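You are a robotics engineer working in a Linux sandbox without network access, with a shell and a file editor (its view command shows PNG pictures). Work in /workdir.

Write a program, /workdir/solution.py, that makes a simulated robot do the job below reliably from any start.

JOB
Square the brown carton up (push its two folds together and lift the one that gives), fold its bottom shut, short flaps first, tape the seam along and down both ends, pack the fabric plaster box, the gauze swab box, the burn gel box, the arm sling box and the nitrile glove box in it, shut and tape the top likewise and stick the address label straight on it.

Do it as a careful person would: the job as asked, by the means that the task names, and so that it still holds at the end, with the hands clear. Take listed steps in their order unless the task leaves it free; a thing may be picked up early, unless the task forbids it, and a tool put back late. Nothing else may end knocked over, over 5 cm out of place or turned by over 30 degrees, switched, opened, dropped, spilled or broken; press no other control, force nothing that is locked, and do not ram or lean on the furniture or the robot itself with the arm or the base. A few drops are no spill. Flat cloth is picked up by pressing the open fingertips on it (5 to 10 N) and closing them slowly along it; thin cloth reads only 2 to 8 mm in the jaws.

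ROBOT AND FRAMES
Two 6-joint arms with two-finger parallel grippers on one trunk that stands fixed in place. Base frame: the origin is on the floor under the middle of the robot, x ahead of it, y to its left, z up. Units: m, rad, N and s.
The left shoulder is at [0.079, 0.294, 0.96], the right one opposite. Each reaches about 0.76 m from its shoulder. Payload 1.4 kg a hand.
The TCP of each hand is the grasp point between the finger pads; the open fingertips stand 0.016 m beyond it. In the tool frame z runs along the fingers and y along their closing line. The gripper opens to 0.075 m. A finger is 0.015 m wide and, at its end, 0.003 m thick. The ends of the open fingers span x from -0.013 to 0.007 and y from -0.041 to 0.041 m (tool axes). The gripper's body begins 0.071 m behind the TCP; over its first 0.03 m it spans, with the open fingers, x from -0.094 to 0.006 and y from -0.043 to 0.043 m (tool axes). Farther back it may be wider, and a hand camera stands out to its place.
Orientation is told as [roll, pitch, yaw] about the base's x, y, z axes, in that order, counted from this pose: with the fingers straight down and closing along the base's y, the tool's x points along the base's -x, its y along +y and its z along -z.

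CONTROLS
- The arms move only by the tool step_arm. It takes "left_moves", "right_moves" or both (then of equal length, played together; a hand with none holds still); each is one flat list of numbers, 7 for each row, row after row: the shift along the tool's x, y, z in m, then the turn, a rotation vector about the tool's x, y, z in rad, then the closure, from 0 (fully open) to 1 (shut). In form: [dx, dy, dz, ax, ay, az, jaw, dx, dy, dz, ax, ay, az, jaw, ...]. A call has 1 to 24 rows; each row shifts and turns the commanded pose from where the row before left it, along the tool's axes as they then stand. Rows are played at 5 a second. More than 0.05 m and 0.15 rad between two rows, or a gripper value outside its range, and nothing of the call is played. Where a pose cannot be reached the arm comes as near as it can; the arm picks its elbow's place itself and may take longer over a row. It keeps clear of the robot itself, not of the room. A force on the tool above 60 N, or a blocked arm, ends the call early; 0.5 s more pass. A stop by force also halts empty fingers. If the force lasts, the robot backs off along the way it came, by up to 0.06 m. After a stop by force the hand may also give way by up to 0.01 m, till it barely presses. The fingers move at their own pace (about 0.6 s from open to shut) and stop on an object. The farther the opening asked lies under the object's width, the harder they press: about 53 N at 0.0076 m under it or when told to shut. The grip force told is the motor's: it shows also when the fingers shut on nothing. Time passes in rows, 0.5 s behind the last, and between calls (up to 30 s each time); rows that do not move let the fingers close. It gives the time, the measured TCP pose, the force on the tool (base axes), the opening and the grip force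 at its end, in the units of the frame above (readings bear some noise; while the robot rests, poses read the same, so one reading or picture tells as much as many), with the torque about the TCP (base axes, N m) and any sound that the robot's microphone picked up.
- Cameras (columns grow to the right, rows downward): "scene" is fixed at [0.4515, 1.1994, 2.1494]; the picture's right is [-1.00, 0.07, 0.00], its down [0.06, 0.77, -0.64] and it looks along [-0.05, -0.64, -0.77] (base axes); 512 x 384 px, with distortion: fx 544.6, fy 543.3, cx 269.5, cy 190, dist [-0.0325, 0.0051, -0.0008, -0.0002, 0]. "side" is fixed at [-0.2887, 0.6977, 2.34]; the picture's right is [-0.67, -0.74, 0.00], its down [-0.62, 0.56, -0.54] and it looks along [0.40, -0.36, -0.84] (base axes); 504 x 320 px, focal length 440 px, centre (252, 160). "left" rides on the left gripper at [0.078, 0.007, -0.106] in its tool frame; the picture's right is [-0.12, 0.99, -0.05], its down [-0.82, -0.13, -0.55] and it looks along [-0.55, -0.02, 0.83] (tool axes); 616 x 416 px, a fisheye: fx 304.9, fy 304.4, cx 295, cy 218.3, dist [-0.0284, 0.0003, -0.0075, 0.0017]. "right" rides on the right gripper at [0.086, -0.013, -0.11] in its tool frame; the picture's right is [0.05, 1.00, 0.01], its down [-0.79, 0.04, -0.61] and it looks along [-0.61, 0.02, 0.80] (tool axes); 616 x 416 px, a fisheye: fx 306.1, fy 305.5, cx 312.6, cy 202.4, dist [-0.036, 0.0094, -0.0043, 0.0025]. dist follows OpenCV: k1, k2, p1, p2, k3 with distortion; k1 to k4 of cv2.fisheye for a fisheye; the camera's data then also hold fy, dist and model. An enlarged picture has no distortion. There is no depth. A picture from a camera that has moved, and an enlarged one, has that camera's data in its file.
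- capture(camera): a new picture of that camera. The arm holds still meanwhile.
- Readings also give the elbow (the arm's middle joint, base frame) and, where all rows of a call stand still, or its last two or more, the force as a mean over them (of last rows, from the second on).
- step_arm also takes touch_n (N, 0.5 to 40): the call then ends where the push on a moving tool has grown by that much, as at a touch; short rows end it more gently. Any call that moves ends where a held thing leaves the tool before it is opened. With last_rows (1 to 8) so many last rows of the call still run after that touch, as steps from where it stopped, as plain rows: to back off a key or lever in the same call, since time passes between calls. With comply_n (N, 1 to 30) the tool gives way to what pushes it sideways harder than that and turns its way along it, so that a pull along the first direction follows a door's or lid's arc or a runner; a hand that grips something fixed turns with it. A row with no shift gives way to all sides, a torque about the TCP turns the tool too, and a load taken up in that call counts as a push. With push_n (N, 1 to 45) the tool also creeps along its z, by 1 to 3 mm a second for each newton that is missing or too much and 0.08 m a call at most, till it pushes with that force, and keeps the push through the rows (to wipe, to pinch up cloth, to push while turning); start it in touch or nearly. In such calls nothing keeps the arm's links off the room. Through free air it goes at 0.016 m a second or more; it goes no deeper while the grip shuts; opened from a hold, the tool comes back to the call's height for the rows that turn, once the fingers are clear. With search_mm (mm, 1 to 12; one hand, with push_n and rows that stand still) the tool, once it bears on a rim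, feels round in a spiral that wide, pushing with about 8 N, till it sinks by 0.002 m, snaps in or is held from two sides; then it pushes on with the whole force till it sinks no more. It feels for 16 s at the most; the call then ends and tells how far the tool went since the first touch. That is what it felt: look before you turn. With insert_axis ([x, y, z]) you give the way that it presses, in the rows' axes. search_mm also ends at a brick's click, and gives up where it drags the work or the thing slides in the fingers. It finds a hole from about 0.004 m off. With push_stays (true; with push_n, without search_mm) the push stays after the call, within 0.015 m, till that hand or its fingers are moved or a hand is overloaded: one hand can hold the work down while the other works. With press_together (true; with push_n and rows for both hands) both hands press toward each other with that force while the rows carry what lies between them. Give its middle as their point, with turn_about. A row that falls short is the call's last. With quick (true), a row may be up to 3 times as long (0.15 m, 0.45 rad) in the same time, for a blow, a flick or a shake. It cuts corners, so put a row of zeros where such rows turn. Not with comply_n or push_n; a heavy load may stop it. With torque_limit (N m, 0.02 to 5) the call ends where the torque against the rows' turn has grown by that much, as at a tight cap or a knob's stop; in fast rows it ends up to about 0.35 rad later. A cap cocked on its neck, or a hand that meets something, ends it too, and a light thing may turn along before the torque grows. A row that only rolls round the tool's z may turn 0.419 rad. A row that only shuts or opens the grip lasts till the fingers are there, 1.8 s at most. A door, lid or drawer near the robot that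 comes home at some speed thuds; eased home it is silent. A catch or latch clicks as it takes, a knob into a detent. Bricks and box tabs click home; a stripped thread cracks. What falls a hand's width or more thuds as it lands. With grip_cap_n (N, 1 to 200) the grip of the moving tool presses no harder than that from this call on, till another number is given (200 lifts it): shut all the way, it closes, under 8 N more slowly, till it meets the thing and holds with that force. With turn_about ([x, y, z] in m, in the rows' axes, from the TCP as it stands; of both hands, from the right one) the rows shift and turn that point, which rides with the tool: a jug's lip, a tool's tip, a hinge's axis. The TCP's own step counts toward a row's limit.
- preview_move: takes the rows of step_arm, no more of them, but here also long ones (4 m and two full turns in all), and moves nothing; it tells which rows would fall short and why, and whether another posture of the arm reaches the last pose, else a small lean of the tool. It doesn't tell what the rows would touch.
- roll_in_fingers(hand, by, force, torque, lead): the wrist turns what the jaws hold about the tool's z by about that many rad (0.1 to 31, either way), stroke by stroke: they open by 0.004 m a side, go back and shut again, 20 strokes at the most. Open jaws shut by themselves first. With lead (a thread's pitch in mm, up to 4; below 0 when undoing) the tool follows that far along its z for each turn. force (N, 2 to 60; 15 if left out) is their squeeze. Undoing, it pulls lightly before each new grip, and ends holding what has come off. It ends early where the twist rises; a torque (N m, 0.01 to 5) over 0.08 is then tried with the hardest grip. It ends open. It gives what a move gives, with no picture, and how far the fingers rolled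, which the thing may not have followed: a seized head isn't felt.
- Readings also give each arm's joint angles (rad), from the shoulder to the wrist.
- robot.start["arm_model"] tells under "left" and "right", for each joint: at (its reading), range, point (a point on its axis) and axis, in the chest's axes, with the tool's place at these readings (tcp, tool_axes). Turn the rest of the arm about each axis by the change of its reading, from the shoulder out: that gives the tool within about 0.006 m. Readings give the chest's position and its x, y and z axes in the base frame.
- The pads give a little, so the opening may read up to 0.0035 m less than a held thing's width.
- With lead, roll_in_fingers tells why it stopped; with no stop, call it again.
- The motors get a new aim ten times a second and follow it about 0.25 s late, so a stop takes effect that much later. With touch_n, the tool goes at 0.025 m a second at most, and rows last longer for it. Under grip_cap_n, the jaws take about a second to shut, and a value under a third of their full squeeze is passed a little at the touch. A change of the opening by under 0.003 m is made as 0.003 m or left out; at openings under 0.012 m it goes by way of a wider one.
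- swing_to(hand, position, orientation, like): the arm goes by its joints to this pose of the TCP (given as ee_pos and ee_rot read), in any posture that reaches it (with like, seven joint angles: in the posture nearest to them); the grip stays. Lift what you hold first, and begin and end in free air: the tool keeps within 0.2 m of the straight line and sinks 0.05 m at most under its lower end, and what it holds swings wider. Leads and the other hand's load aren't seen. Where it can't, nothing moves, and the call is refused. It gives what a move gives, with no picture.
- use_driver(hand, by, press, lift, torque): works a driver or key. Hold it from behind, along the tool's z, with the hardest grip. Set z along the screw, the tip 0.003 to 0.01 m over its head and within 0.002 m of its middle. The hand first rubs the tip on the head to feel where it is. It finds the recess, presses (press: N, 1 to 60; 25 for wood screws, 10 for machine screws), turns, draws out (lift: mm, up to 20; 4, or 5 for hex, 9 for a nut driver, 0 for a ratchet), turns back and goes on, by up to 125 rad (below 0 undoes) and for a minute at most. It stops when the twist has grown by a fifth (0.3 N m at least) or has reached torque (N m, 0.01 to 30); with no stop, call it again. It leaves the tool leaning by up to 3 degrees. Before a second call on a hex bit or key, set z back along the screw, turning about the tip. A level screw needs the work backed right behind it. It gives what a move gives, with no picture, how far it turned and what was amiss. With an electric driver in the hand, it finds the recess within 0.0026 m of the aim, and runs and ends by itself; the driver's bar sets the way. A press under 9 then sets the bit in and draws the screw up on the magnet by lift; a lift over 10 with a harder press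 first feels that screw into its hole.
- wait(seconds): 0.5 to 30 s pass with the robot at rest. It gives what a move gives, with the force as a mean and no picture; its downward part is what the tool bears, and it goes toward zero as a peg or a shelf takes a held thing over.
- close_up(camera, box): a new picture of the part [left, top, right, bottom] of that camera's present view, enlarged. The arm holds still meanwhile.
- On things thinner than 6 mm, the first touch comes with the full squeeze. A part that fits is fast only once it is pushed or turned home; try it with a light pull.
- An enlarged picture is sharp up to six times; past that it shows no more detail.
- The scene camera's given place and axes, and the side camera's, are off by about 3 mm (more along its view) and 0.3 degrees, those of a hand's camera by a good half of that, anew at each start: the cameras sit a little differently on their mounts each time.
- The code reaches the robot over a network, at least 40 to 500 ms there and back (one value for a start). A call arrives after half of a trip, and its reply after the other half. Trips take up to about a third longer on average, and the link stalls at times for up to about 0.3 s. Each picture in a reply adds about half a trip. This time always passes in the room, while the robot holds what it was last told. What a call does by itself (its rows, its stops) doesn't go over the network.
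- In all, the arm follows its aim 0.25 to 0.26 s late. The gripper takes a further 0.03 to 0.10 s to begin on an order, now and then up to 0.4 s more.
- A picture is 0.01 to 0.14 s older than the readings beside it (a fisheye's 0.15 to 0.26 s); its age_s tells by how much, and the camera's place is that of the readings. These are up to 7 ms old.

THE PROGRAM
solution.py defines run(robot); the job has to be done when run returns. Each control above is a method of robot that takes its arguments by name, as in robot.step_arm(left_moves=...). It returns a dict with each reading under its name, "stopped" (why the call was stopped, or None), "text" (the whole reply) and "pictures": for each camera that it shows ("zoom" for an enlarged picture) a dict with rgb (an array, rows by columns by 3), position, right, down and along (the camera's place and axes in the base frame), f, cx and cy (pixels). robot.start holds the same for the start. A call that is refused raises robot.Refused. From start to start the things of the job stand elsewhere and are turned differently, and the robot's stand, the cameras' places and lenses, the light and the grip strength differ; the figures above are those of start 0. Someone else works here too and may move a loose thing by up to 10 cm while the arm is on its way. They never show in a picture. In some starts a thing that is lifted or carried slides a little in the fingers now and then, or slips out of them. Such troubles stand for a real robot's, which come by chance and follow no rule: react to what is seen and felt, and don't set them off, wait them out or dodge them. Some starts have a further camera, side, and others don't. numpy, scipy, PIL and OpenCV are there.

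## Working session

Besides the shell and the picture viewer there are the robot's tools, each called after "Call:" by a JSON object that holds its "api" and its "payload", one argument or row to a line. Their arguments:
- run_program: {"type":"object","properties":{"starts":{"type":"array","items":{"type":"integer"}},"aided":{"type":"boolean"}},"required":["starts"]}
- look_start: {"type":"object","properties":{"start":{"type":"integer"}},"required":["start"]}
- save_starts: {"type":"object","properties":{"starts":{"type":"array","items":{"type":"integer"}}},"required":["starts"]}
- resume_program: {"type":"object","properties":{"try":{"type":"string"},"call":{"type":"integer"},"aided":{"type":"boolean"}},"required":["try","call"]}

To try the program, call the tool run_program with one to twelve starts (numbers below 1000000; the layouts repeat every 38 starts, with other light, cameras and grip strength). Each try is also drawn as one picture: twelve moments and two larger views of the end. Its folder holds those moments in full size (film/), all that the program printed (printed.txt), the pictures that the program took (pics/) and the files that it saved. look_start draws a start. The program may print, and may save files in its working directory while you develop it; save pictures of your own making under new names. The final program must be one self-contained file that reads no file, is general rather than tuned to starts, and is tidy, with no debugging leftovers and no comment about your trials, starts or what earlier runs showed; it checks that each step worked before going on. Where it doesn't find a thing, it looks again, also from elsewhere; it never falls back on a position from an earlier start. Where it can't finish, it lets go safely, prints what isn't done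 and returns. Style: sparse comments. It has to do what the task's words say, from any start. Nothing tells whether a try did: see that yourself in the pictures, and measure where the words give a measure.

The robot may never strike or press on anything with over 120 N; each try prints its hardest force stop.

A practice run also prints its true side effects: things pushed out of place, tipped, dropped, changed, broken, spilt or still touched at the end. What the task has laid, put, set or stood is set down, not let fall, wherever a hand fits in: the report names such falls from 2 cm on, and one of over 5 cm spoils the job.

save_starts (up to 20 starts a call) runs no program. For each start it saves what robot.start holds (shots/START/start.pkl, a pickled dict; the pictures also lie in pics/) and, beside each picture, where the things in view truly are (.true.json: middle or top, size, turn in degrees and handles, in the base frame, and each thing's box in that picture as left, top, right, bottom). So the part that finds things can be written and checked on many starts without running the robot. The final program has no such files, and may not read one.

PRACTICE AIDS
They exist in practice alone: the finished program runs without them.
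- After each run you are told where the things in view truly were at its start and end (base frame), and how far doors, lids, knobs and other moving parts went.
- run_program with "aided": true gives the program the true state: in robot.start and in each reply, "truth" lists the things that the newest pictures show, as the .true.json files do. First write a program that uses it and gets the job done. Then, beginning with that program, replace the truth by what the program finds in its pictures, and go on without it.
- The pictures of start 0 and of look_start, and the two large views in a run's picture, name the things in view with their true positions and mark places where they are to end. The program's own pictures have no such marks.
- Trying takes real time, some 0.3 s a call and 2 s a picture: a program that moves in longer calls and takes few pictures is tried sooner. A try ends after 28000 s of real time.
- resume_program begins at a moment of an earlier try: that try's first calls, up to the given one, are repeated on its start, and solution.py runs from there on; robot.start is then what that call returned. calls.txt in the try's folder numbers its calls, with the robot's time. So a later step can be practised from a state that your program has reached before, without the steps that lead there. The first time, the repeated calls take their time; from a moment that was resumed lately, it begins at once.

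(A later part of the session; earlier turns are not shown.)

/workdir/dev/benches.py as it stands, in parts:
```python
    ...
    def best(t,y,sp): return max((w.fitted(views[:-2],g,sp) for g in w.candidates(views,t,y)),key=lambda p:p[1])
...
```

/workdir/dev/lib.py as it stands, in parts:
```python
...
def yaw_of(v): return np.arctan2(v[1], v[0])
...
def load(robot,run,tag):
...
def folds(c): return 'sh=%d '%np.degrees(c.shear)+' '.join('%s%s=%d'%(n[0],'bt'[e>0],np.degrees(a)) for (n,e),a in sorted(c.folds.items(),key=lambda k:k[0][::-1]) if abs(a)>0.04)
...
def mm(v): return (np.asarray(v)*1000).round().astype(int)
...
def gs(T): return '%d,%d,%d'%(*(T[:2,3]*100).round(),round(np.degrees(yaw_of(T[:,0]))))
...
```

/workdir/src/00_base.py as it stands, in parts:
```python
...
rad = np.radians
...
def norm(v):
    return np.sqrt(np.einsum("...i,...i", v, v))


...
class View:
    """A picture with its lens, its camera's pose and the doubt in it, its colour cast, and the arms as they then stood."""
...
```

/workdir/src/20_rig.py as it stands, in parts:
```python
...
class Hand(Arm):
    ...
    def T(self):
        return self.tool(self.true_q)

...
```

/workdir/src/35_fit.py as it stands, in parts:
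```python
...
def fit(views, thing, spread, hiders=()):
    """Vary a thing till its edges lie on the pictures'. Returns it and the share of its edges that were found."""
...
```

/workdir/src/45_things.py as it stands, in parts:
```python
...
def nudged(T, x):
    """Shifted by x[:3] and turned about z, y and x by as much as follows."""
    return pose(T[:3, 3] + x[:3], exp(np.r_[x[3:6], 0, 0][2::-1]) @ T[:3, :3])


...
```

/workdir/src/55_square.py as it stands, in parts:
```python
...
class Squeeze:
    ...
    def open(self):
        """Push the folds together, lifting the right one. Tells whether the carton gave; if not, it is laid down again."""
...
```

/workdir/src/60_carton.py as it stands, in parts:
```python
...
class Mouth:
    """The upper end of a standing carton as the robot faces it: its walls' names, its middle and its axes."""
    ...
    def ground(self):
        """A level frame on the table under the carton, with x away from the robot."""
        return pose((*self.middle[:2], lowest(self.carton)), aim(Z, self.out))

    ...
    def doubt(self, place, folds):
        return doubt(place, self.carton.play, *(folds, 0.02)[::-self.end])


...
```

Call:
{"api": "run_program", "payload": {
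  "starts": [525,521,507,516],
  "aided": true
}}

```text
start 525: the program ran to its end; ended at 2399 s after 1554 calls; force stops 0; side effects: none; picture: runs/157_start525/film.png
truly, at the start (base frame, m): brown carton middle [0.48, 0.177, 0.752], turned -83.0 degrees; fabric plaster box middle [0.592, -0.289, 0.762], turned -1.0 degrees; brown carton inside top [0.436, 0.171, 0.828], turned -83.0 degrees; gauze swab box middle [0.469, 0.503, 0.768], turned -131.0 degrees; burn gel box middle [0.501, 0.318, 0.764], turned 4.0 degrees; arm sling box middle [0.37, 0.416, 0.764], turned -10.0 degrees; nitrile glove box middle [0.579, -0.37, 0.765], turned 35.0 degrees; address label middle [0.576, 0.435, 0.825], turned -83.0 degrees; brown carton back bottom flap middle [0.411, 0.017, 0.761], turned to 0.0 degrees (shut 90.0, open 0.0); brown carton front bottom flap middle [0.392, 0.166, 0.752], turned to 0.0 degrees (shut 90.0, open 0.0); brown carton back wall middle [0.499, 0.028, 0.761], turned to 178.0 degrees (shut 90.0, open 0.0); brown carton left bottom flap middle [0.392, 0.201, 0.758], turned to 0.0 degrees (shut 90.0, open 0.0); brown carton left wall middle [0.476, 0.212, 0.758], turned to 2.0 degrees (shut 90.0, open 0.0); brown carton back top flap middle [0.587, 0.039, 0.761], turned to 0.0 degrees (shut 90.0, open 0.0); red tape gun middle [0.544, -0.176, 0.779], turned 26.0 degrees; brown carton front top flap middle [0.569, 0.188, 0.752], turned to 0.0 degrees (shut 90.0, open 0.0)
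truly, at the end (base frame, m): brown carton middle [0.52, 0.111, 0.802], turned -54.0 degrees; brown carton inside top [0.457, 0.066, 0.758], turned -54.0 degrees; address label middle [0.428, 0.042, 0.855], turned -144.0 degrees; brown carton left wall middle [0.393, 0.155, 0.802], turned to 88.4 degrees (shut 90.0, open 0.0)
truly, parts that move: brown carton back bottom flap turns from 90 (shut) to 0 (open) degrees: 0 at the start, -8.4 to 90.3 on the way, 90 at the end; brown carton front bottom flap turns from 90 (shut) to 0 (open) degrees: 0 at the start, 0 to 90.3 on the way, 90 at the end; brown carton back wall turns from 90 (shut) to 0 (open) degrees: 178 at the start, 45 to 178 on the way, 91.6 at the end; brown carton left bottom flap turns from 90 (shut) to 0 (open) degrees: 0 at the start, 0 to 148.5 on the way, 89.7 at the end; brown carton left wall turns from 90 (shut) to 0 (open) degrees: 2 at the start, 2 to 135 on the way, 88.4 at the end; brown carton back top flap turns from 90 (shut) to 0 (open) degrees: 0 at the start, -6.1 to 90.3 on the way, 90.2 at the end; brown carton front top flap turns from 90 (shut) to 0 (open) degrees: 0 at the start, -0.2 to 90.3 on the way, 90.1 at the end; brown carton left top flap turns from 90 (shut) to 0 (open) degrees: 0 at the start, 0 to 115.3 on the way, 89.8 at the end
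trouble: there is no room to push the carton's folds
  176 __init__:59<push_folds:140<square:170<square_up:122<persist:29
trouble: there is no room to push the carton's folds
  188 __init__:59<push_folds:140<square:170<square_up:122<persist:29
trouble: the arm sling box is no longer where it was
  848 confirm:183<take:48<fetch:177<bring:185<pack_one:70<persist:29
trouble: the tape did not take all along the seam
  1277 tape_seam:220<persist:29
DONE 1554 calls 3131 s 330 MB

start 521: the program ran to its end; ended at 2069 s after 1196 calls; force stops 0; side effects: none; picture: runs/157_start521/film.png
truly, at the start (base frame, m): brown carton middle [0.306, 0.167, 0.735], turned -62.0 degrees; fabric plaster box middle [0.248, 0.396, 0.745], turned 108.0 degrees; brown carton inside top [0.267, 0.145, 0.812], turned -62.0 degrees; gauze swab box middle [0.392, -0.362, 0.75], turned -14.0 degrees; burn gel box middle [0.222, 0.497, 0.747], turned -13.0 degrees; arm sling box middle [0.363, 0.45, 0.747], turned 52.0 degrees; nitrile glove box middle [0.647, -0.288, 0.748], turned -31.0 degrees; address label middle [0.488, 0.469, 0.808], turned -61.0 degrees; brown carton back bottom flap middle [0.297, -0.008, 0.743], turned to 0.1 degrees (shut 90.0, open 0.0); brown carton back wall middle [0.376, 0.034, 0.743], turned to 178.0 degrees (shut 90.0, open 0.0); brown carton front bottom flap middle [0.227, 0.125, 0.735], turned to 0.0 degrees (shut 90.0, open 0.0); brown carton left bottom flap middle [0.214, 0.158, 0.741], turned to 0.0 degrees (shut 90.0, open 0.0); brown carton left top flap middle [0.364, 0.237, 0.742], turned to 0.0 degrees (shut 90.0, open 0.0); brown carton left wall middle [0.289, 0.198, 0.742], turned to 2.0 degrees (shut 90.0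, open 0.0); brown carton back top flap middle [0.454, 0.076, 0.743], turned to 0.0 degrees (shut 90.0, open 0.0); brown carton front top flap middle [0.384, 0.208, 0.735], turned to 0.0 degrees (shut 90.0, open 0.0)
truly, at the end (base frame, m): brown carton middle [0.446, 0.189, 0.785], turned -84.0 degrees; fabric plaster box middle [0.35, 0.121, 0.752], turned -95.0 degrees; brown carton inside top [0.369, 0.181, 0.74], turned -84.0 degrees; gauze swab box middle [0.405, 0.181, 0.786], turned 104.0 degrees; burn gel box middle [0.347, 0.134, 0.778], turned 87.0 degrees; arm sling box middle [0.416, 0.136, 0.754], turned 95.0 degrees; nitrile glove box middle [0.404, 0.233, 0.755], turned 79.0 degrees; address label middle [0.337, 0.175, 0.838], turned -173.0 degrees; brown carton left top flap middle [0.363, 0.252, 0.832], turned to 89.9 degrees (shut 90.0, open 0.0); brown carton left wall middle [0.358, 0.29, 0.785], turned to 88.0 degrees (shut 90.0, open 0.0); brown carton back top flap middle [0.331, 0.172, 0.836], turned to 90.1 degrees (shut 90.0, open 0.0); brown carton back wall middle [0.293, 0.169, 0.785], turned to 92.0 degrees (shut 90.0, open 0.0); brown carton left bottom flap middle [0.363, 0.252, 0.738], turned to 89.7 degrees (shut 90.0, open 0.0); brown carton front top flap middle [0.408, 0.185, 0.836], turned to 90.2 degrees (shut 90.0, open 0.0); brown carton back bottom flap middle [0.331, 0.172, 0.734], turned to 90.0 degrees (shut 90.0, open 0.0); brown carton right top flap middle [0.376, 0.105, 0.832], turned to 89.9 degrees (shut 90.0, open 0.0)
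truly, parts that move: brown carton back bottom flap turns from 90 (shut) to 0 (open) degrees: 0.1 at the start, -17.2 to 90.3 on the way, 90 at the end; brown carton back wall turns from 90 (shut) to 0 (open) degrees: 178 at the start, 45 to 178 on the way, 92 at the end; brown carton front bottom flap turns from 90 (shut) to 0 (open) degrees: 0 at the start, -0.1 to 90.1 on the way, 90 at the end; brown carton left bottom flap turns from 90 (shut) to 0 (open) degrees: 0 at the start, 0 to 147.4 on the way, 89.7 at the end; brown carton left top flap turns from 90 (shut) to 0 (open) degrees: 0 at the start, -0.1 to 143.4 on the way, 89.9 at the end; brown carton left wall turns from 90 (shut) to 0 (open) degrees: 2 at the start, 2 to 135 on the way, 88 at the end; brown carton back top flap turns from 90 (shut) to 0 (open) degrees: 0 at the start, -9.9 to 90.3 on the way, 90.1 at the end; brown carton front top flap turns from 90 (shut) to 0 (open) degrees: 0 at the start, -1.4 to 90.3 on the way, 90.2 at the end
trouble: a pose was out of reach
  182 play:220<reach:181<__init__:62<push_folds:140<square:170<square_up:122
trouble: the nitrile glove box is no longer where it was
  620 confirm:183<take:48<fetch:177<bring:185<pack_one:70<persist:29
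DONE 1196 calls 2508 s 397 MB

start 507: the program ran to its end; ended at 1944 s after 1190 calls; force stops 0; side effects: none; picture: runs/157_start507/film.png
truly, at the start (base frame, m): brown carton middle [0.464, 0.102, 0.738], turned -91.0 degrees; fabric plaster box middle [0.491, 0.312, 0.749], turned -113.0 degrees; brown carton inside top [0.419, 0.103, 0.815], turned -91.0 degrees; gauze swab box middle [0.365, 0.32, 0.755], turned 80.0 degrees; burn gel box middle [0.414, -0.386, 0.751], turned -45.0 degrees; arm sling box middle [0.364, 0.411, 0.751], turned -92.0 degrees; nitrile glove box middle [0.51, -0.446, 0.752], turned 2.0 degrees; address label middle [0.61, 0.323, 0.812], turned -110.0 degrees; red tape gun middle [0.479, -0.25, 0.766], turned 11.0 degrees; brown carton right bottom flap middle [0.374, -0.081, 0.741], turned to -0.0 degrees (shut 90.0, open 0.0); brown carton left bottom flap middle [0.38, 0.139, 0.745], turned to 0.0 degrees (shut 90.0, open 0.0)
truly, at the end (base frame, m): brown carton middle [0.48, 0.044, 0.789], turned -51.0 degrees; nitrile glove box middle [0.451, 0.016, 0.788], turned 134.0 degrees; address label middle [0.39, -0.031, 0.842], turned -141.0 degrees
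truly, parts that move: brown carton right bottom flap turns from 90 (shut) to 0 (open) degrees: -0 at the start, -0 to 137.2 on the way, 89.7 at the end; brown carton left bottom flap turns from 90 (shut) to 0 (open) degrees: 0 at the start, 0 to 149.2 on the way, 89.7 at the end; brown carton back bottom flap turns from 90 (shut) to 0 (open) degrees: 0 at the start, -13.4 to 90.3 on the way, 90 at the end; brown carton left wall turns from 90 (shut) to 0 (open) degrees: 2 at the start, 2 to 135 on the way, 88.7 at the end; brown carton front bottom flap turns from 90 (shut) to 0 (open) degrees: 0 at the start, 0 to 90.3 on the way, 90 at the end; brown carton left top flap turns from 90 (shut) to 0 (open) degrees: 0 at the start, 0 to 145.5 on the way, 89.9 at the end; brown carton front top flap turns from 90 (shut) to 0 (open) degrees: 0 at the start, -0.3 to 90.3 on the way, 90.1 at the end; brown carton back wall turns from 90 (shut) to 0 (open) degrees: 178 at the start, 45 to 178 on the way, 91.3 at the end
trouble: the fabric plaster box is no longer where it was
  494 confirm:183<take:48<fetch:177<bring:185<pack_one:70<persist:29
trouble: the near flap does not stay folded
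  881 fold_long_flaps:180<persist:29
DONE 1190 calls 2484 s 338 MB

start 516: the program ran to its end; ended at 1875 s after 1068 calls; force stops 0; side effects: none; picture: runs/157_start516/film.png
truly, at the start (base frame, m): brown carton middle [0.374, -0.124, 0.74], turned -80.0 degrees; fabric plaster box middle [0.355, 0.177, 0.75], turned 96.0 degrees; brown carton inside top [0.33, -0.132, 0.817], turned -80.0 degrees; gauze swab box middle [0.529, -0.646, 0.756], turned 6.0 degrees; burn gel box middle [0.416, 0.137, 0.752], turned -87.0 degrees; arm sling box middle [0.274, -0.534, 0.752], turned -139.0 degrees; nitrile glove box middle [0.425, 0.265, 0.753], turned -35.0 degrees; address label middle [0.654, 0.164, 0.813], turned -92.0 degrees; brown carton back bottom flap middle [0.313, -0.287, 0.748], turned to 0.0 degrees (shut 90.0, open 0.0); brown carton back wall middle [0.4, -0.271, 0.748], turned to 178.0 degrees (shut 90.0, open 0.0); brown carton front bottom flap middle [0.286, -0.139, 0.74], turned to 0.0 degrees (shut 90.0, open 0.0); brown carton back top flap middle [0.488, -0.256, 0.748], turned to 0.0 degrees (shut 90.0, open 0.0); red tape gun middle [0.423, -0.438, 0.767], turned -59.0 degrees; brown carton left bottom flap middle [0.284, -0.104, 0.747], turned to 0.0 degrees (shut 90.0, open 0.0); brown carton left wall middle [0.368, -0.089, 0.747], turned to 2.0 degrees (shut 90.0, open 0.0); brown carton front top flap middle [0.461, -0.108, 0.74], turned to 0.0 degrees (shut 90.0, open 0.0)
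truly, at the end (base frame, m): brown carton middle [0.462, -0.084, 0.79], turned -54.0 degrees; fabric plaster box middle [0.411, -0.189, 0.757], turned -46.0 degrees; brown carton inside top [0.4, -0.128, 0.746], turned -54.0 degrees; gauze swab box middle [0.406, -0.07, 0.764], turned 123.0 degrees; burn gel box middle [0.407, -0.182, 0.785], turned 135.0 degrees; arm sling box middle [0.436, -0.113, 0.793], turned -45.0 degrees; nitrile glove box middle [0.46, -0.15, 0.76], turned 134.0 degrees; address label middle [0.433, -0.105, 0.843], turned -144.0 degrees; red tape gun middle [0.425, -0.438, 0.767], turned -59.0 degrees; brown carton back wall middle [0.339, -0.176, 0.79], turned to 91.1 degrees (shut 90.0, open 0.0); brown carton back top flap middle [0.37, -0.153, 0.841], turned to 90.2 degrees (shut 90.0, open 0.0); brown carton right top flap middle [0.443, -0.19, 0.837], turned to 90.0 degrees (shut 90.0, open 0.0); brown carton right wall middle [0.466, -0.22, 0.79], turned to 88.9 degrees (shut 90.0, open 0.0)
truly, parts that move: brown carton back bottom flap turns from 90 (shut) to 0 (open) degrees: 0 at the start, -21.6 to 90.3 on the way, 90 at the end; brown carton back wall turns from 90 (shut) to 0 (open) degrees: 178 at the start, 45 to 178 on the way, 91.1 at the end; brown carton front bottom flap turns from 90 (shut) to 0 (open) degrees: 0 at the start, 0 to 90.3 on the way, 90 at the end; brown carton back top flap turns from 90 (shut) to 0 (open) degrees: 0 at the start, -10.8 to 90.3 on the way, 90.2 at the end; brown carton left bottom flap turns from 90 (shut) to 0 (open) degrees: 0 at the start, 0 to 134.8 on the way, 89.7 at the end; brown carton left wall turns from 90 (shut) to 0 (open) degrees: 2 at the start, 2 to 135 on the way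, 88.9 at the end; brown carton front top flap turns from 90 (shut) to 0 (open) degrees: 0 at the start, -1.7 to 90.3 on the way, 90.3 at the end; brown carton left top flap turns from 90 (shut) to 0 (open) degrees: 0 at the start, 0 to 135.5 on the way, 90 at the end
trouble: the burn gel box is no longer where it was
  77 confirm:183<take:48<relay:143<put_aside:168<passes:89<make_room:113<pe
DONE 1068 calls 2336 s 332 MB
```

```bash
cd /workdir; cp dev/final_v2.py.txt solution.py; sed -n '/== 2 /,/== 6 /p' runs/157_start525/log.txt | grep -v "SQ meet" | cut -c1-190; dev/tru 157_start525 155 168 | cut -c1-170
```

```text
== 2 square the carton call 119 t=153 real 239 cpu 55
132 SEE carton confirm:181<__init__:63 scsile 51/99 d -1,10,0/0 sh=1  ERR -5,-1,0/0 sh2 
133 SQ plant l gap 5.8 h 3.8 ac 2 F 0.6,-0.7 | r gap 15.5 h 2.7 ac -1 F 0.3,0.5 | table 7.7 12.3
139 SQ plant l gap 7.8 h 3.8 ac -6 F -1.3,3.5 | r gap 13.0 h 2.7 ac -9 F 1.3,3.7 | table -2.1 -4.2
151 SQ open l gap 10.3 h 0.8 ac -15 F -11.4,-2.7 | r gap -10.9 h 9.8 ac -10 F 9.8,-3.7 | dist -0.6
152 SQ open l gap -10.7 h 8.7 ac -12 F -7.8,-5.6 | r gap -36.7 h 112.4 ac 4 F 7.8,0.3 | dist -31.3
153 SQ open l gap -31.6 h 10.4 ac -9 F -3.7,-1.7 | r gap -57.6 h 140.9 ac -11 F 2.6,2.0 | dist -61.2
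154 SQ open l gap -63.2 h 9.5 ac -10 F -2.3,-1.2 | r gap -83.2 h 155.6 ac -15 F 2.7,2.0 | dist -104.0
155 SQ open l gap -70.3 h 7.9 ac -11 F -0.8,-1.7 | r gap -138.1 h 147.7 ac -15 F 0.4,-0.5 | dist -157.7
168 MISS carton push_folds:148<square:170 scsi 14/68 d -13,9,0/-11 sh=87  ERR -13,-114,0/1 sh70 
174 SEE carton seek:171<find:177 scsi 46/94 d 0,0,0/0 sh=71  ERR -4,-2,1/0 sh70 
176 SEE carton push_folds:152<square:170 scsi 47/93 d 0,1,0/0 sh=71 lt=2 ERR -4,0,1/0 sh70 
176 TROUBLE there is no room to push the carton's folds __init__:59<push_folds:140<square:170<square_up:122<persist:29
184 SEE carton review:209 scsi 47/93 d 0,1,0/0 sh=70 lt=4 ERR -4,0,2/0 sh70 
188 TROUBLE there is no room to push the carton's folds __init__:59<push_folds:140<square:170<square_up:122<persist:29
195 SEE carton review:209 scsi 47/93 d 0,0,0/0 sh=70 ft=-2 lt=3 ERR -4,1,2/0 sh70 
213 SEE carton confirm:181<__init__:63 scsiri 52/98 d 0,-1,-1/0 sh=70 ft=-2 lt=3 ERR -4,0,1/0 sh70 
214 SQ plant l gap 6.8 h 3.8 ac 1 F 0.6,-0.8 | r gap 11.5 h 2.7 ac 4 F -0.3,-0.1 | table 7.3 160.5
217 SQ plant l gap 6.1 h 3.8 ac -3 F -0.4,2.1 | r gap 12.4 h 2.7 ac -1 F 0.1,-0.5 | table -1.7 143.8
218 SQ open l gap -8.0 h 5.9 ac -7 F -0.5,-2.5 | r gap -20.8 h 6.8 ac -7 F 0.4,0.0 | dist -22.6
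219 SQ open l gap -107.1 h 12.8 ac -9 F -0.6,-1.2 | r gap 76.5 h 8.8 ac -6 F 0.5,1.8 | dist -26.8
220 SQ open l gap -122.3 h 9.2 ac -11 F -1.0,-1.2 | r gap 63.7 h 11.4 ac -6 F -0.4,-0.7 | dist -46.9
221 SQ open l gap -125.7 h 7.8 ac -8 F -0.8,-1.2 | r gap 17.4 h 2.8 ac -5 F 1.0,0.7 | dist -90.6
234 SEE carton push_folds:148<square:170 scsi 43/86 d 16,19,0/4 sh=92 ft=-3 ERR -4,0,1/0 sh92 
== 3 make room call 234 t=332 real 421 cpu 75
== 4 stand the carton up call 234 t=332 real 421 cpu 75
240 SEE carton confirm:181<stand_up:186 scsi 47/87 d 0,0,0/0 sh=92 ft=-3 ERR -4,0,1/0 sh92 
261 SEE carton stand_up:196<stand:223 scsi 41/74 d -13,-13,0/-1 sh=91 ft=-2
== 5 fold the bottom's short flaps call 261 t=380 real 470 cpu 79
270 SEE carton confirm:181<press_short_flaps:60 scsi 44/64 d 1,0,0/0 sh=90  ERR -4,1,1/0 sh90 
295 SEE carton press_short_flaps:71<fold_short_flaps:81 scsi 48/77 d 2,-2,0/-3 sh=87 lb=89 rb=82
297 GAUGE fold_short_flaps:82 lb=89(89?) rb=82(84?)
== 6 fold the bottom's long flaps call 297 t=447 real 522 cpu 83
155 move:73 sh=112 mid [535 150 829] yaw 6 tilt 90 |l[86 -63 -72][86 -63 -72] F[0.8 0.3 -1.7] |r[-85 -62 69][-85 -62 69] F[-0.4 1.1 -0.5]
156 overbend:131 sh=122 mid [535 151 819] yaw 6 tilt 90 |r[-71 -65 66][-71 -65 66] F[-0. 0.3 3.1]
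157 overbend:132 sh=122 mid [535 151 819] yaw 6 tilt 90 |l[85 -62 -63][85 -62 -63] F[-1.3 0.9 -0.3]
158 withdraw:187 sh=122 mid [435 141 819] yaw 6 tilt 90 |l[198 56 -10][198 56 -10] F[-0.3 0.2 -0.3]
159 overbend:134 sh=79 mid [533 221 829] yaw -3 tilt 90 |r[-118 -62 8][-118 -62 8] F[-1.3 -0.7 3.1]
161 overbend:136 sh=70 mid [533 213 826] yaw -4 tilt 90 |r[-205 -24 85][-205 -24 85] F[0.1 -0.1 -0. ]
162 withdraw:187 sh=70 mid [533 213 826] yaw -4 tilt 90 |l[133 -73 -10][133 -73 -10] F[-0.7 0.3 -0.9]
163 withdraw:187 sh=70 mid [533 213 826] yaw -4 tilt 90 |r[-220 -16 119][-220 -16 119] F[1. 0.9 -0.8]
165 travel:149 sh=70 mid [533 213 826] yaw -4 tilt 90 |r[-674 -326 179][-674 -326 179] F[-0.3 0.8 -1.2]
166 travel:149 sh=70 mid [432 221 826] yaw -4 tilt 90 |l[253 -259 181][253 -259 181] F[-0.5 -0.4 2. ]
```

```bash
cd /workdir && grep -n "^def \|^class " dev/lib.py | cut -c1-110 | tr '\n' ';' | cut -c1-2500; cat runs/156_start525/pics/297_zoom.json | tr -d ' \n' | cut -c1-400; echo; grep -n "class View" -A14 src/00_base.py; grep -n "def doubt" -A4 src/45_things.py; sed -n '/== 15 /,/== 17 /p' runs/157_start507/log.txt | cut -c1-200
```

```text
6:def yaw_of(v): return np.arctan2(v[1], v[0]);7:def _felt(self, point=TIP):;11:def say(*a):;13:def callers(f=None):;19:def where(e):;22:class Rig(_Rig):;90:def load(robot,run,tag):;101:def tpose(t): return pose(t['centre'],turn(Z,rad(t['yaw'])));102:def wire(im,v,T,size,col=(0,255,255),sc=1):;108:def grid(ims,cols,out='/workdir/view/a.png',sc=1):;112:def ortho(v,T,x0,x1,y0,y1,res=0.0005,step=0.02):;123:def true_carton(b,look=True):;148:def folds(c): return 'sh=%d '%np.degrees(c.shear)+' '.join('%s%s=%d'%(n[0],'bt'[e>0],np.degrees(a)) for (n;149:def draw_balls(v,balls,gam=0.55):;156:def trace(p,r=0.3,cams=('scene',),fn=None,rows=24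,w=320,after=0,most=99):;158:def untrace(cols=5):;161:def mm(v): return (np.asarray(v)*1000).round().astype(int);162:def cstate(b):;164:def here(): return int(os.getcwd().split('start')[-1]);165:def why(h,way,obs,gap=None):;172:def look_from(b,h,eye,p,obs):;177:def small(v,w=400): return cv2.resize((255*(v.rgb[...,::-1]/255.)**.6).astype(np.uint8),(w,int(w*.72)),int;178:def overlay(v,parts,w=400,hid=(),gam=.6):;184:def fix_cast(b,views=()):;194:class Fake: pass;195:class IdealBench(Bench):;209:def gs(T): return '%d,%d,%d'%(*(T[:2,3]*100).round(),round(np.degrees(yaw_of(T[:,0]))));211:def choose_ground(bench,balls,room,liking,check,what):;217:def tried():;221:def plan_view(w,title='',zones=True,extra=()):;234:def explain():;
{"position":[0.5754,0.8134,1.5262],"right":[-0.9788,0.205,0.0],"down":[0.1587,0.7578,-0.6329],"along":[-0.1297,-0.6194,-0.7742],"f":681.0,"cx":294.9,"cy":292.9,"age_s":0.117}

112:class View:
113-    """A picture with its lens, its camera's pose and the doubt in it, its colour cast, and the arms as they then stood."""
114-
115-    def __init__(self, name, data):
116-        self.name, self.rgb = name, np.asarray(data["rgb"], np.uint8)
117-        self.f = vec(data["f"], data.get("fy", data["f"]))
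118-        self.c = vec(data["cx"], data["cy"])
119-        self.model, self.dist = data.get("model"), data.get("dist")
120-        self.size = vec(*self.rgb.shape[1::-1])
121-        u, _, v = np.linalg.svd(np.column_stack([data["right"], data["down"], data["along"]]))
122-        self.told = self.T = pose(data["position"], u @ v)
123-        self.cast, self.arms = np.zeros(3), []
124-        self.sway = 0.004 if name in ("left", "right") else 0.0004
125-
126-    @cached_property
24:def doubt(place, shear=0.02, bottom=0.03, top=0.03):
25-    """How far a carton may be from where it is thought to be, and its flaps from their angles."""
26-    return vec(place, place, 0.001, 7 * place, shear, *[bottom, top] * 4)
27-
28-
== 15 fold the top's short flaps call 753 t=1207 real 1357 cpu 148
760 SEE carton confirm:181<press_short_flaps:60 lesc 47/67 d -1,2,0/0 sh=88 bb=90 fb=90 lb=90 rb=90 ERR -4,0,-3/0 sh89 
786 SEE carton press_short_flaps:71<fold_short_flaps:81 scsi 54/59 d -1,3,-1/1 sh=89 bb=90 fb=90 lb=90 rb=90 lt=87 rt=68
788 GAUGE fold_short_flaps:82 lt=87(88?) rt=68(68?)
== 16 fold the top's long flaps call 788 t=1273 real 1433 cpu 152
792 SEE carton confirm:181<fold_long_flaps:166 sisc 55/63 d 0,0,0/0 sh=89 bb=90 fb=90 lb=90 rb=90 lt=87 rt=68 ERR -3,-2,-4/0 sh89 
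806 SEE carton fold_long_flaps:175 lesc 51/61 d -1,0,0/0 sh=88 bb=90 fb=90 lb=90 rb=90 ft=44 lt=84 rt=90 ERR -4,-2,-3/0 sh89 
828 SEE carton fold_near_flap:154 sisc 45/57 d -1,0,0/0 sh=89 bb=90 fb=90 lb=90 rb=90 bt=46 ft=44 lt=90 rt=87 ERR -4,-1,-3/0 sh89 bt=4
830 GAUGE fold_near_flap:155 bt=5(4)
854 SEE carton fold_near_flap:154 sisc 46/57 d 0,-1,0/0 sh=89 bb=90 fb=90 lb=90 rb=90 bt=46 ft=44 lt=90 rt=86 ERR -4,-1,-4/0 sh89 bt=4
856 GAUGE fold_near_flap:155 bt=5(4)
879 SEE carton fold_near_flap:154 sisc 45/54 d -1,-1,0/0 sh=89 bb=90 fb=90 lb=90 rb=90 bt=48 ft=44 lt=90 rt=86 ERR -3,-1,-4/0 sh89 bt=4
881 GAUGE fold_near_flap:155 bt=5(4)
881 TROUBLE the near flap does not stay folded fold_long_flaps:180<persist:29
892 SEE carton review:209 scsi 46/56 d 0,0,0/1 sh=89 bb=90 fb=90 lb=90 rb=90 bt=5 ft=40 lt=87 rt=84
894 GAUGE review:211 ft=29(30?) rt=84(83?) bt=5(4?) lt=87(87?)
904 SEE carton confirm:181<fold_long_flaps:166 sisc 55/49 d 0,0,0/0 sh=89 bb=90 fb=90 lb=90 rb=90 bt=5 ft=30 lt=87 rt=84 ERR -4,-2,-4/0 sh89 
911 SEE carton fold_long_flaps:175 sisc 53/57 d -1,1,0/0 sh=88 bb=90 fb=90 lb=90 rb=90 bt=5 ft=44 lt=90 rt=86 ERR -3,-2,-4/0 sh88 
934 SEE carton fold_near_flap:154 sisc 53/66 d -2,1,0/0 sh=88 bb=90 fb=90 lb=90 rb=90 bt=50 ft=44 lt=90 rt=88 ERR -3,-2,-4/0 sh88 
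936 GAUGE fold_near_flap:155 bt=50(49)
944 SEE carton draw_along:195<fold_long_flaps:181 scsi 61/70 d 3,4,0/0 sh=88 bb=90 fb=90 lb=90 rb=90 bt=50 ft=31 lt=86 rt=88
946 GAUGE draw_along:196 bt=50(49?) ft=31(31?)
== 17 tape the top call 946 t=1530 real 1872 cpu 165
```

```bash
cd /workdir && cat > dev/t1.py <<'E'
from lib import *
import json
rig,w,lay_=pickle.load(open('/workdir/runs/157_start525/ck_5.pkl','rb'))
rig4,w4,_=pickle.load(open('/workdir/runs/157_start525/ck_4.pkl','rb'))
def views(ns):
    out=[]
    for n in ns:
        p=f'/workdir/runs/156_start525/pics/{n}_zoom'; d=json.load(open(p+'.json')); d['rgb']=cv2.imread(p+'.png')[...,::-1]
        name=min(rig.fixed,key=lambda k:norm(rig.fixed[k].told[:3,3]-d['position'])); v=View(name,d); v.T,v.cast=rig.fixed[name].T,rig.fixed[name].cast; out.append(v)
    return out
for ns,c in (((267,268),w4.carton),((274,275),w4.carton),((297,298),w.carton),((307,308),w.carton),((336,337),w.carton),((351,352),w.carton)):
    vs=views(ns); best=max((fit(vs,replace(c,shear=rad(s),T=nudged(c.T,(dx,dy,0,0))),doubt(0.014,0.1,0.1,0.03)) for s in (82,90) for dx,dy in ((0,0),(-.02,0),(0,-.02),(-.02,-.02))),key=lambda p:p[1])
    f,s=fit(vs,best[0],doubt(0.006,0.05,0.1,0.03)); print(ns,round(s,2),folds(f),mm(f.T[:3,3]),round(np.degrees(yaw_of(f.T[:,0]))), gs(Mouth(f).ground()) if ns[0]>280 else '')
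print(gs(Mouth(w.carton).ground()),gs(lay_.folding[-1]))
E
dev/py t1.py; sed -n 274,300p runs/156_start525/calls.txt | tr '\n' ';'; echo; dev/tru 157_start507 806 824 | cut -c1-250; dev/tru 157_start507 915 928 | cut -c1-250
```

```text
(267, 268) 0.45 sh=92 ft=-3 [497 124 830] -87 
(274, 275) 0.47 sh=92 ft=-3 [494 124 829] -87 
(297, 298) 0.48 sh=90  [442  16 876] 126 44,2,36
(307, 308) 0.44 sh=90  [442  17 877] 126 44,2,36
(336, 337) 0.4 sh=86 lb=4 rb=9 [407  61 878] 123 40,6,33
(351, 352) 0.43 sh=87 lb=2 rb=27 [407  61 878] 123 41,6,33
45,2,34 46,3,35
274 398.4 s close_up;275 399.4 s step_arm;276 400.7 s step_arm;277 401.7 s step_arm;278 402.7 s step_arm;279 403.4 s step_arm;280 406.0 s step_arm;281 407.0 s step_arm;282 407.9 s step_arm;283 409.1 s step_arm;284 410.1 s step_arm;285 411.0 s step_arm;286 412.0 s step_arm;287 413.0 s step_arm;288 414.0 s step_arm;289 414.9 s step_arm;290 415.9 s step_arm;291 416.9 s step_arm;292 417.8 s step_arm;293 428.4 s wait;294 432.4 s step_arm;295 433.8 s step_arm;296 435.2 s step_arm;297 440.6 s step_arm;298 442.1 s step_arm;299 447.1 s step_arm;300 447.2 s close_up;
807 travel:149 sh=89 bb=90 fb=90 lb=89 rb=89 ft=45 lt=88 rt=85 mid [432 -19 841] yaw 40 tilt 0 |r[-14 -65 114][-14 -65 114] F[-3.3 10.1 -5.7]
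808 reach:181 sh=89 bb=90 fb=90 lb=89 rb=89 ft=45 lt=88 rt=85 mid [432 -19 841] yaw 40 tilt 0 |r[-13 -66 88][-13 -66 88] F[-2.7 7.9 -4.2]
809 reach:182 sh=89 bb=90 fb=90 lb=89 rb=89 ft=45 lt=88 rt=85 mid [432 -19 841] yaw 40 tilt 0 |r[-8 -65 85][-8 -65 85] F[-2.9 8.3 -4.1]
810 fold_near_flap:146 sh=89 bb=90 fb=90 lb=89 rb=89 ft=55 lt=88 rt=86 mid [431 -20 841] yaw 39 tilt 0 |l[80 29 26][80 30 27] F[-1.2 0.3 4.8]
811 fold_near_flap:148 sh=89 bb=90 fb=90 lb=89 rb=89 ft=55 lt=88 rt=87 mid [431 -19 841] yaw 39 tilt 0 |r[-9 -63 76][-9 -63 76] F[-2.7 8.5 -3.8] |l[81 29 25][81 30 27] F[-0.5 -0.2 4.7]
812 fold_near_flap:148 sh=89 bb=90 fb=90 lb=89 rb=89 ft=55 lt=88 rt=87 mid [431 -19 841] yaw 39 tilt 0 |r[-10 -51 76][-10 -51 76] F[-2.2 4.4 2.4] |l[80 29 25][80 31 27] F[0.1 0.2 5.1]
813 fold_near_flap:148 sh=89 bb=90 fb=90 lb=89 rb=89 ft=55 lt=88 rt=87 mid [431 -19 841] yaw 39 tilt 0 |r[-8 -35 75][-8 -35 75] F[-2.7 8.1 4.1] |l[80 29 25][80 30 27] F[0.3 0.1 5.4]
814 fold_near_flap:148 sh=89 bb=90 fb=90 lb=89 rb=89 ft=55 lt=88 rt=87 mid [431 -19 841] yaw 39 tilt 0 |r[-7 -20 72][-7 -20 72] F[-3. 12.9 1.4] |l[80 29 25][80 31 27] F[-0.6 -0.1 5.1]
815 fold_near_flap:148 sh=89 bb=90 fb=90 lb=89 rb=89 bt=10 ft=50 lt=88 rt=86 mid [431 -20 841] yaw 39 tilt 0 |r[-7 -8 72][-7 -8 72] F[-2.5 11.9 3.4] |l[80 34 29][80 36 31] F[-5.3 2.1 2.5]
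816 fold_near_flap:148 sh=89 bb=90 fb=90 lb=89 rb=89 ft=46 lt=88 rt=86 mid [431 -20 841] yaw 39 tilt 0 |r[-4 -8 49][-4 -8 49] F[-0.4 3.8 4.4] |l[81 37 32][81 39 34] F[-4.9 1.4 3.2]
817 fold_near_flap:148 sh=89 bb=90 fb=90 lb=89 rb=89 bt=-7 ft=45 lt=88 rt=85 mid [431 -20 841] yaw 40 tilt 0 |r[-5 -18 14][-5 -18 14] F[-0.5 1.3 3.8] |l[81 38 33][81 39 34] F[-4.6 1.1 2.8]
818 fold_near_flap:148 sh=89 bb=90 fb=90 lb=89 rb=89 ft=45 lt=88 rt=85 mid [431 -20 841] yaw 40 tilt 0 |r[-5 -7 16][-5 -7 16] F[-0.2 -2.3 5.6] |l[81 38 33][81 39 34] F[-4.9 1.1 3. ]
819 fold_near_flap:148 sh=89 bb=90 fb=90 lb=89 rb=89 bt=9 ft=45 lt=88 rt=85 mid [431 -20 841] yaw 40 tilt 0 |r[-4 9 20][-4 9 20] F[0.1 -3.6 7.3] |l[81 37 33][81 39 35] F[-4.4 0.8 3.3]
820 fold_near_flap:148 sh=89 bb=90 fb=90 lb=89 rb=89 bt=17 ft=45 lt=88 rt=85 mid [431 -20 841] yaw 40 tilt 0 |r[-4 23 22][-4 23 22] F[0.3 -4. 9.9] |l[80 37 33][80 39 35] F[-4.4 0.8 3.5]
821 fold_near_flap:148 sh=89 bb=90 fb=90 lb=89 rb=89 bt=17 ft=45 lt=88 rt=85 mid [431 -20 841] yaw 40 tilt 0 |r[-4 24 23][-4 24 23] F[0.2 -3.1 10.7] |l[80 37 33][80 39 35] F[-4.7 0.8 3.4]
822 fold_near_flap:149 sh=89 bb=90 fb=90 lb=89 rb=89 bt=17 ft=45 lt=88 rt=85 mid [431 -20 841] yaw 40 tilt 0 |l[82 38 31][82 40 32] F[-3. 1.5 -1.8]
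824 fold_near_flap:151 sh=89 bb=90 fb=90 lb=89 rb=89 bt=4 ft=45 lt=87 rt=85 mid [431 -20 841] yaw 40 tilt 0 |r[-10 -14 89][-10 -14 89] F[-3.2 10.9 -5.6]
915 reach:182 sh=88 bb=90 fb=90 lb=89 rb=89 bt=4 ft=44 lt=87 rt=85 mid [429 -21 841] yaw 39 tilt 0 |r[-6 -65 85][-6 -65 85] F[-4.7 17.1 -9.2]
916 fold_near_flap:146 sh=88 bb=90 fb=90 lb=89 rb=89 bt=4 ft=55 lt=88 rt=86 mid [428 -21 841] yaw 39 tilt 0 |l[79 29 25][79 30 27] F[-2.4 0.8 5.2]
917 fold_near_flap:148 sh=88 bb=90 fb=90 lb=89 rb=89 bt=4 ft=55 lt=88 rt=86 mid [428 -21 841] yaw 39 tilt 0 |r[-7 -64 78][-7 -64 78] F[-4.2 16.8 -7.7] |l[79 29 24][79 30 26] F[-2.2 0.8 4.1]
918 fold_near_flap:148 sh=88 bb=90 fb=90 lb=89 rb=89 bt=13 ft=55 lt=88 rt=86 mid [428 -21 841] yaw 39 tilt 0 |r[-8 -51 78][-8 -51 78] F[-3.6 10.9 -0.4] |l[79 29 24][79 30 26] F[-3.2 1.9 4. ]
919 fold_near_flap:148 sh=88 bb=90 fb=90 lb=89 rb=89 bt=25 ft=55 lt=88 rt=86 mid [428 -21 841] yaw 39 tilt 0 |r[-9 -35 74][-9 -35 74] F[-4.7 14.6 1.3] |l[79 29 24][79 30 26] F[-3.4 2.1 4. ]
920 fold_near_flap:148 sh=88 bb=90 fb=90 lb=89 rb=89 bt=34 ft=55 lt=88 rt=86 mid [428 -21 841] yaw 39 tilt 0 |r[-8 -24 68][-8 -24 68] F[-4.5 13.3 1.1] |l[79 29 24][79 30 26] F[-3.6 1.5 4.1]
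921 fold_near_flap:148 sh=88 bb=90 fb=90 lb=89 rb=89 bt=45 ft=50 lt=88 rt=87 mid [427 -21 841] yaw 39 tilt 0 |r[-8 -13 59][-8 -13 59] F[-4.9 15.7 0.1] |l[80 34 29][80 35 31] F[-4.7 1.6 2.7]
922 fold_near_flap:148 sh=88 bb=90 fb=90 lb=89 rb=89 bt=53 ft=45 lt=88 rt=88 mid [427 -21 841] yaw 39 tilt 0 |r[-8 -6 48][-8 -6 48] F[-3.4 7.7 0.8] |l[79 37 33][80 39 34] F[-6.7 2.2 1.8]
923 fold_near_flap:148 sh=88 bb=90 fb=90 lb=89 rb=89 bt=63 ft=45 lt=88 rt=88 mid [427 -21 841] yaw 39 tilt 0 |r[-8 1 34][-8 1 34] F[-2.9 4.1 2.6] |l[79 37 33][79 39 35] F[-6.1 1.7 1.8]
924 fold_near_flap:148 sh=88 bb=90 fb=90 lb=89 rb=89 bt=71 ft=45 lt=88 rt=88 mid [427 -21 841] yaw 39 tilt 0 |r[-7 6 24][-7 6 24] F[-3.1 3. 3.3] |l[79 37 33][79 39 35] F[-6.1 1.5 2.2]
925 fold_near_flap:148 sh=88 bb=90 fb=90 lb=89 rb=89 bt=80 ft=45 lt=88 rt=89 mid [427 -21 841] yaw 39 tilt 0 |r[-7 9 11][-7 9 11] F[-3.5 4.6 1.7] |l[79 37 33][79 39 35] F[-5.4 1.1 2.7]
926 fold_near_flap:148 sh=88 bb=90 fb=90 lb=89 rb=89 bt=89 ft=45 lt=89 rt=89 mid [427 -21 841] yaw 39 tilt 0 |r[-7 10 0][-7 10 0] F[-3.7 5.5 1.1] |l[79 37 33][79 39 35] F[-5.7 1.1 2.8]
927 fold_near_flap:148 sh=88 bb=90 fb=90 lb=89 rb=89 bt=89 ft=45 lt=89 rt=89 mid [427 -21 841] yaw 39 tilt 0 |r[-7 10 0][-7 10 0] F[-3.5 5.5 0.9] |l[79 37 33][79 39 35] F[-5.6 0.9 3.1]
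928 fold_near_flap:149 sh=88 bb=90 fb=90 lb=89 rb=89 bt=89 ft=45 lt=89 rt=89 mid [427 -21 841] yaw 39 tilt 0 |l[81 38 31][81 40 33] F[-3.3 1.7 -2.1]
```

```bash
cd /workdir; ls; ls runs | tail -20; wc -l src/*; cmp solution.py dev/final_v2.py.txt && echo same; cat dev/build.sh
```

```text
__pycache__
dev
old6
old7
pics
runs
shots
solution.py
src
start0
view
154_start466
154_start471
154_start474
154_start480
154_start482
154_start485
154_start491
156_start495
156_start499
156_start503
156_start507
156_start512
156_start516
156_start521
156_start525
156_start530
157_start507
157_start516
157_start521
157_start525
   238 src/00_base.py
   110 src/10_space.py
   310 src/20_rig.py
   133 src/30_calib.py
   153 src/35_fit.py
   192 src/40_plan.py
    55 src/42_survey.py
   249 src/45_things.py
   221 src/47_bench.py
   228 src/50_handling.py
   172 src/55_square.py
   230 src/60_carton.py
   210 src/65_flaps.py
   220 src/70_tape.py
    71 src/75_pack.py
   112 src/80_label.py
   152 src/85_layout.py
    52 src/90_run.py
  3108 total
same
#!/bin/sh
cd /workdir; cat src/[0-9]*.py | grep -v 'if DEBUG' > solution.py; python3 -m py_compile solution.py; wc solution.py
```

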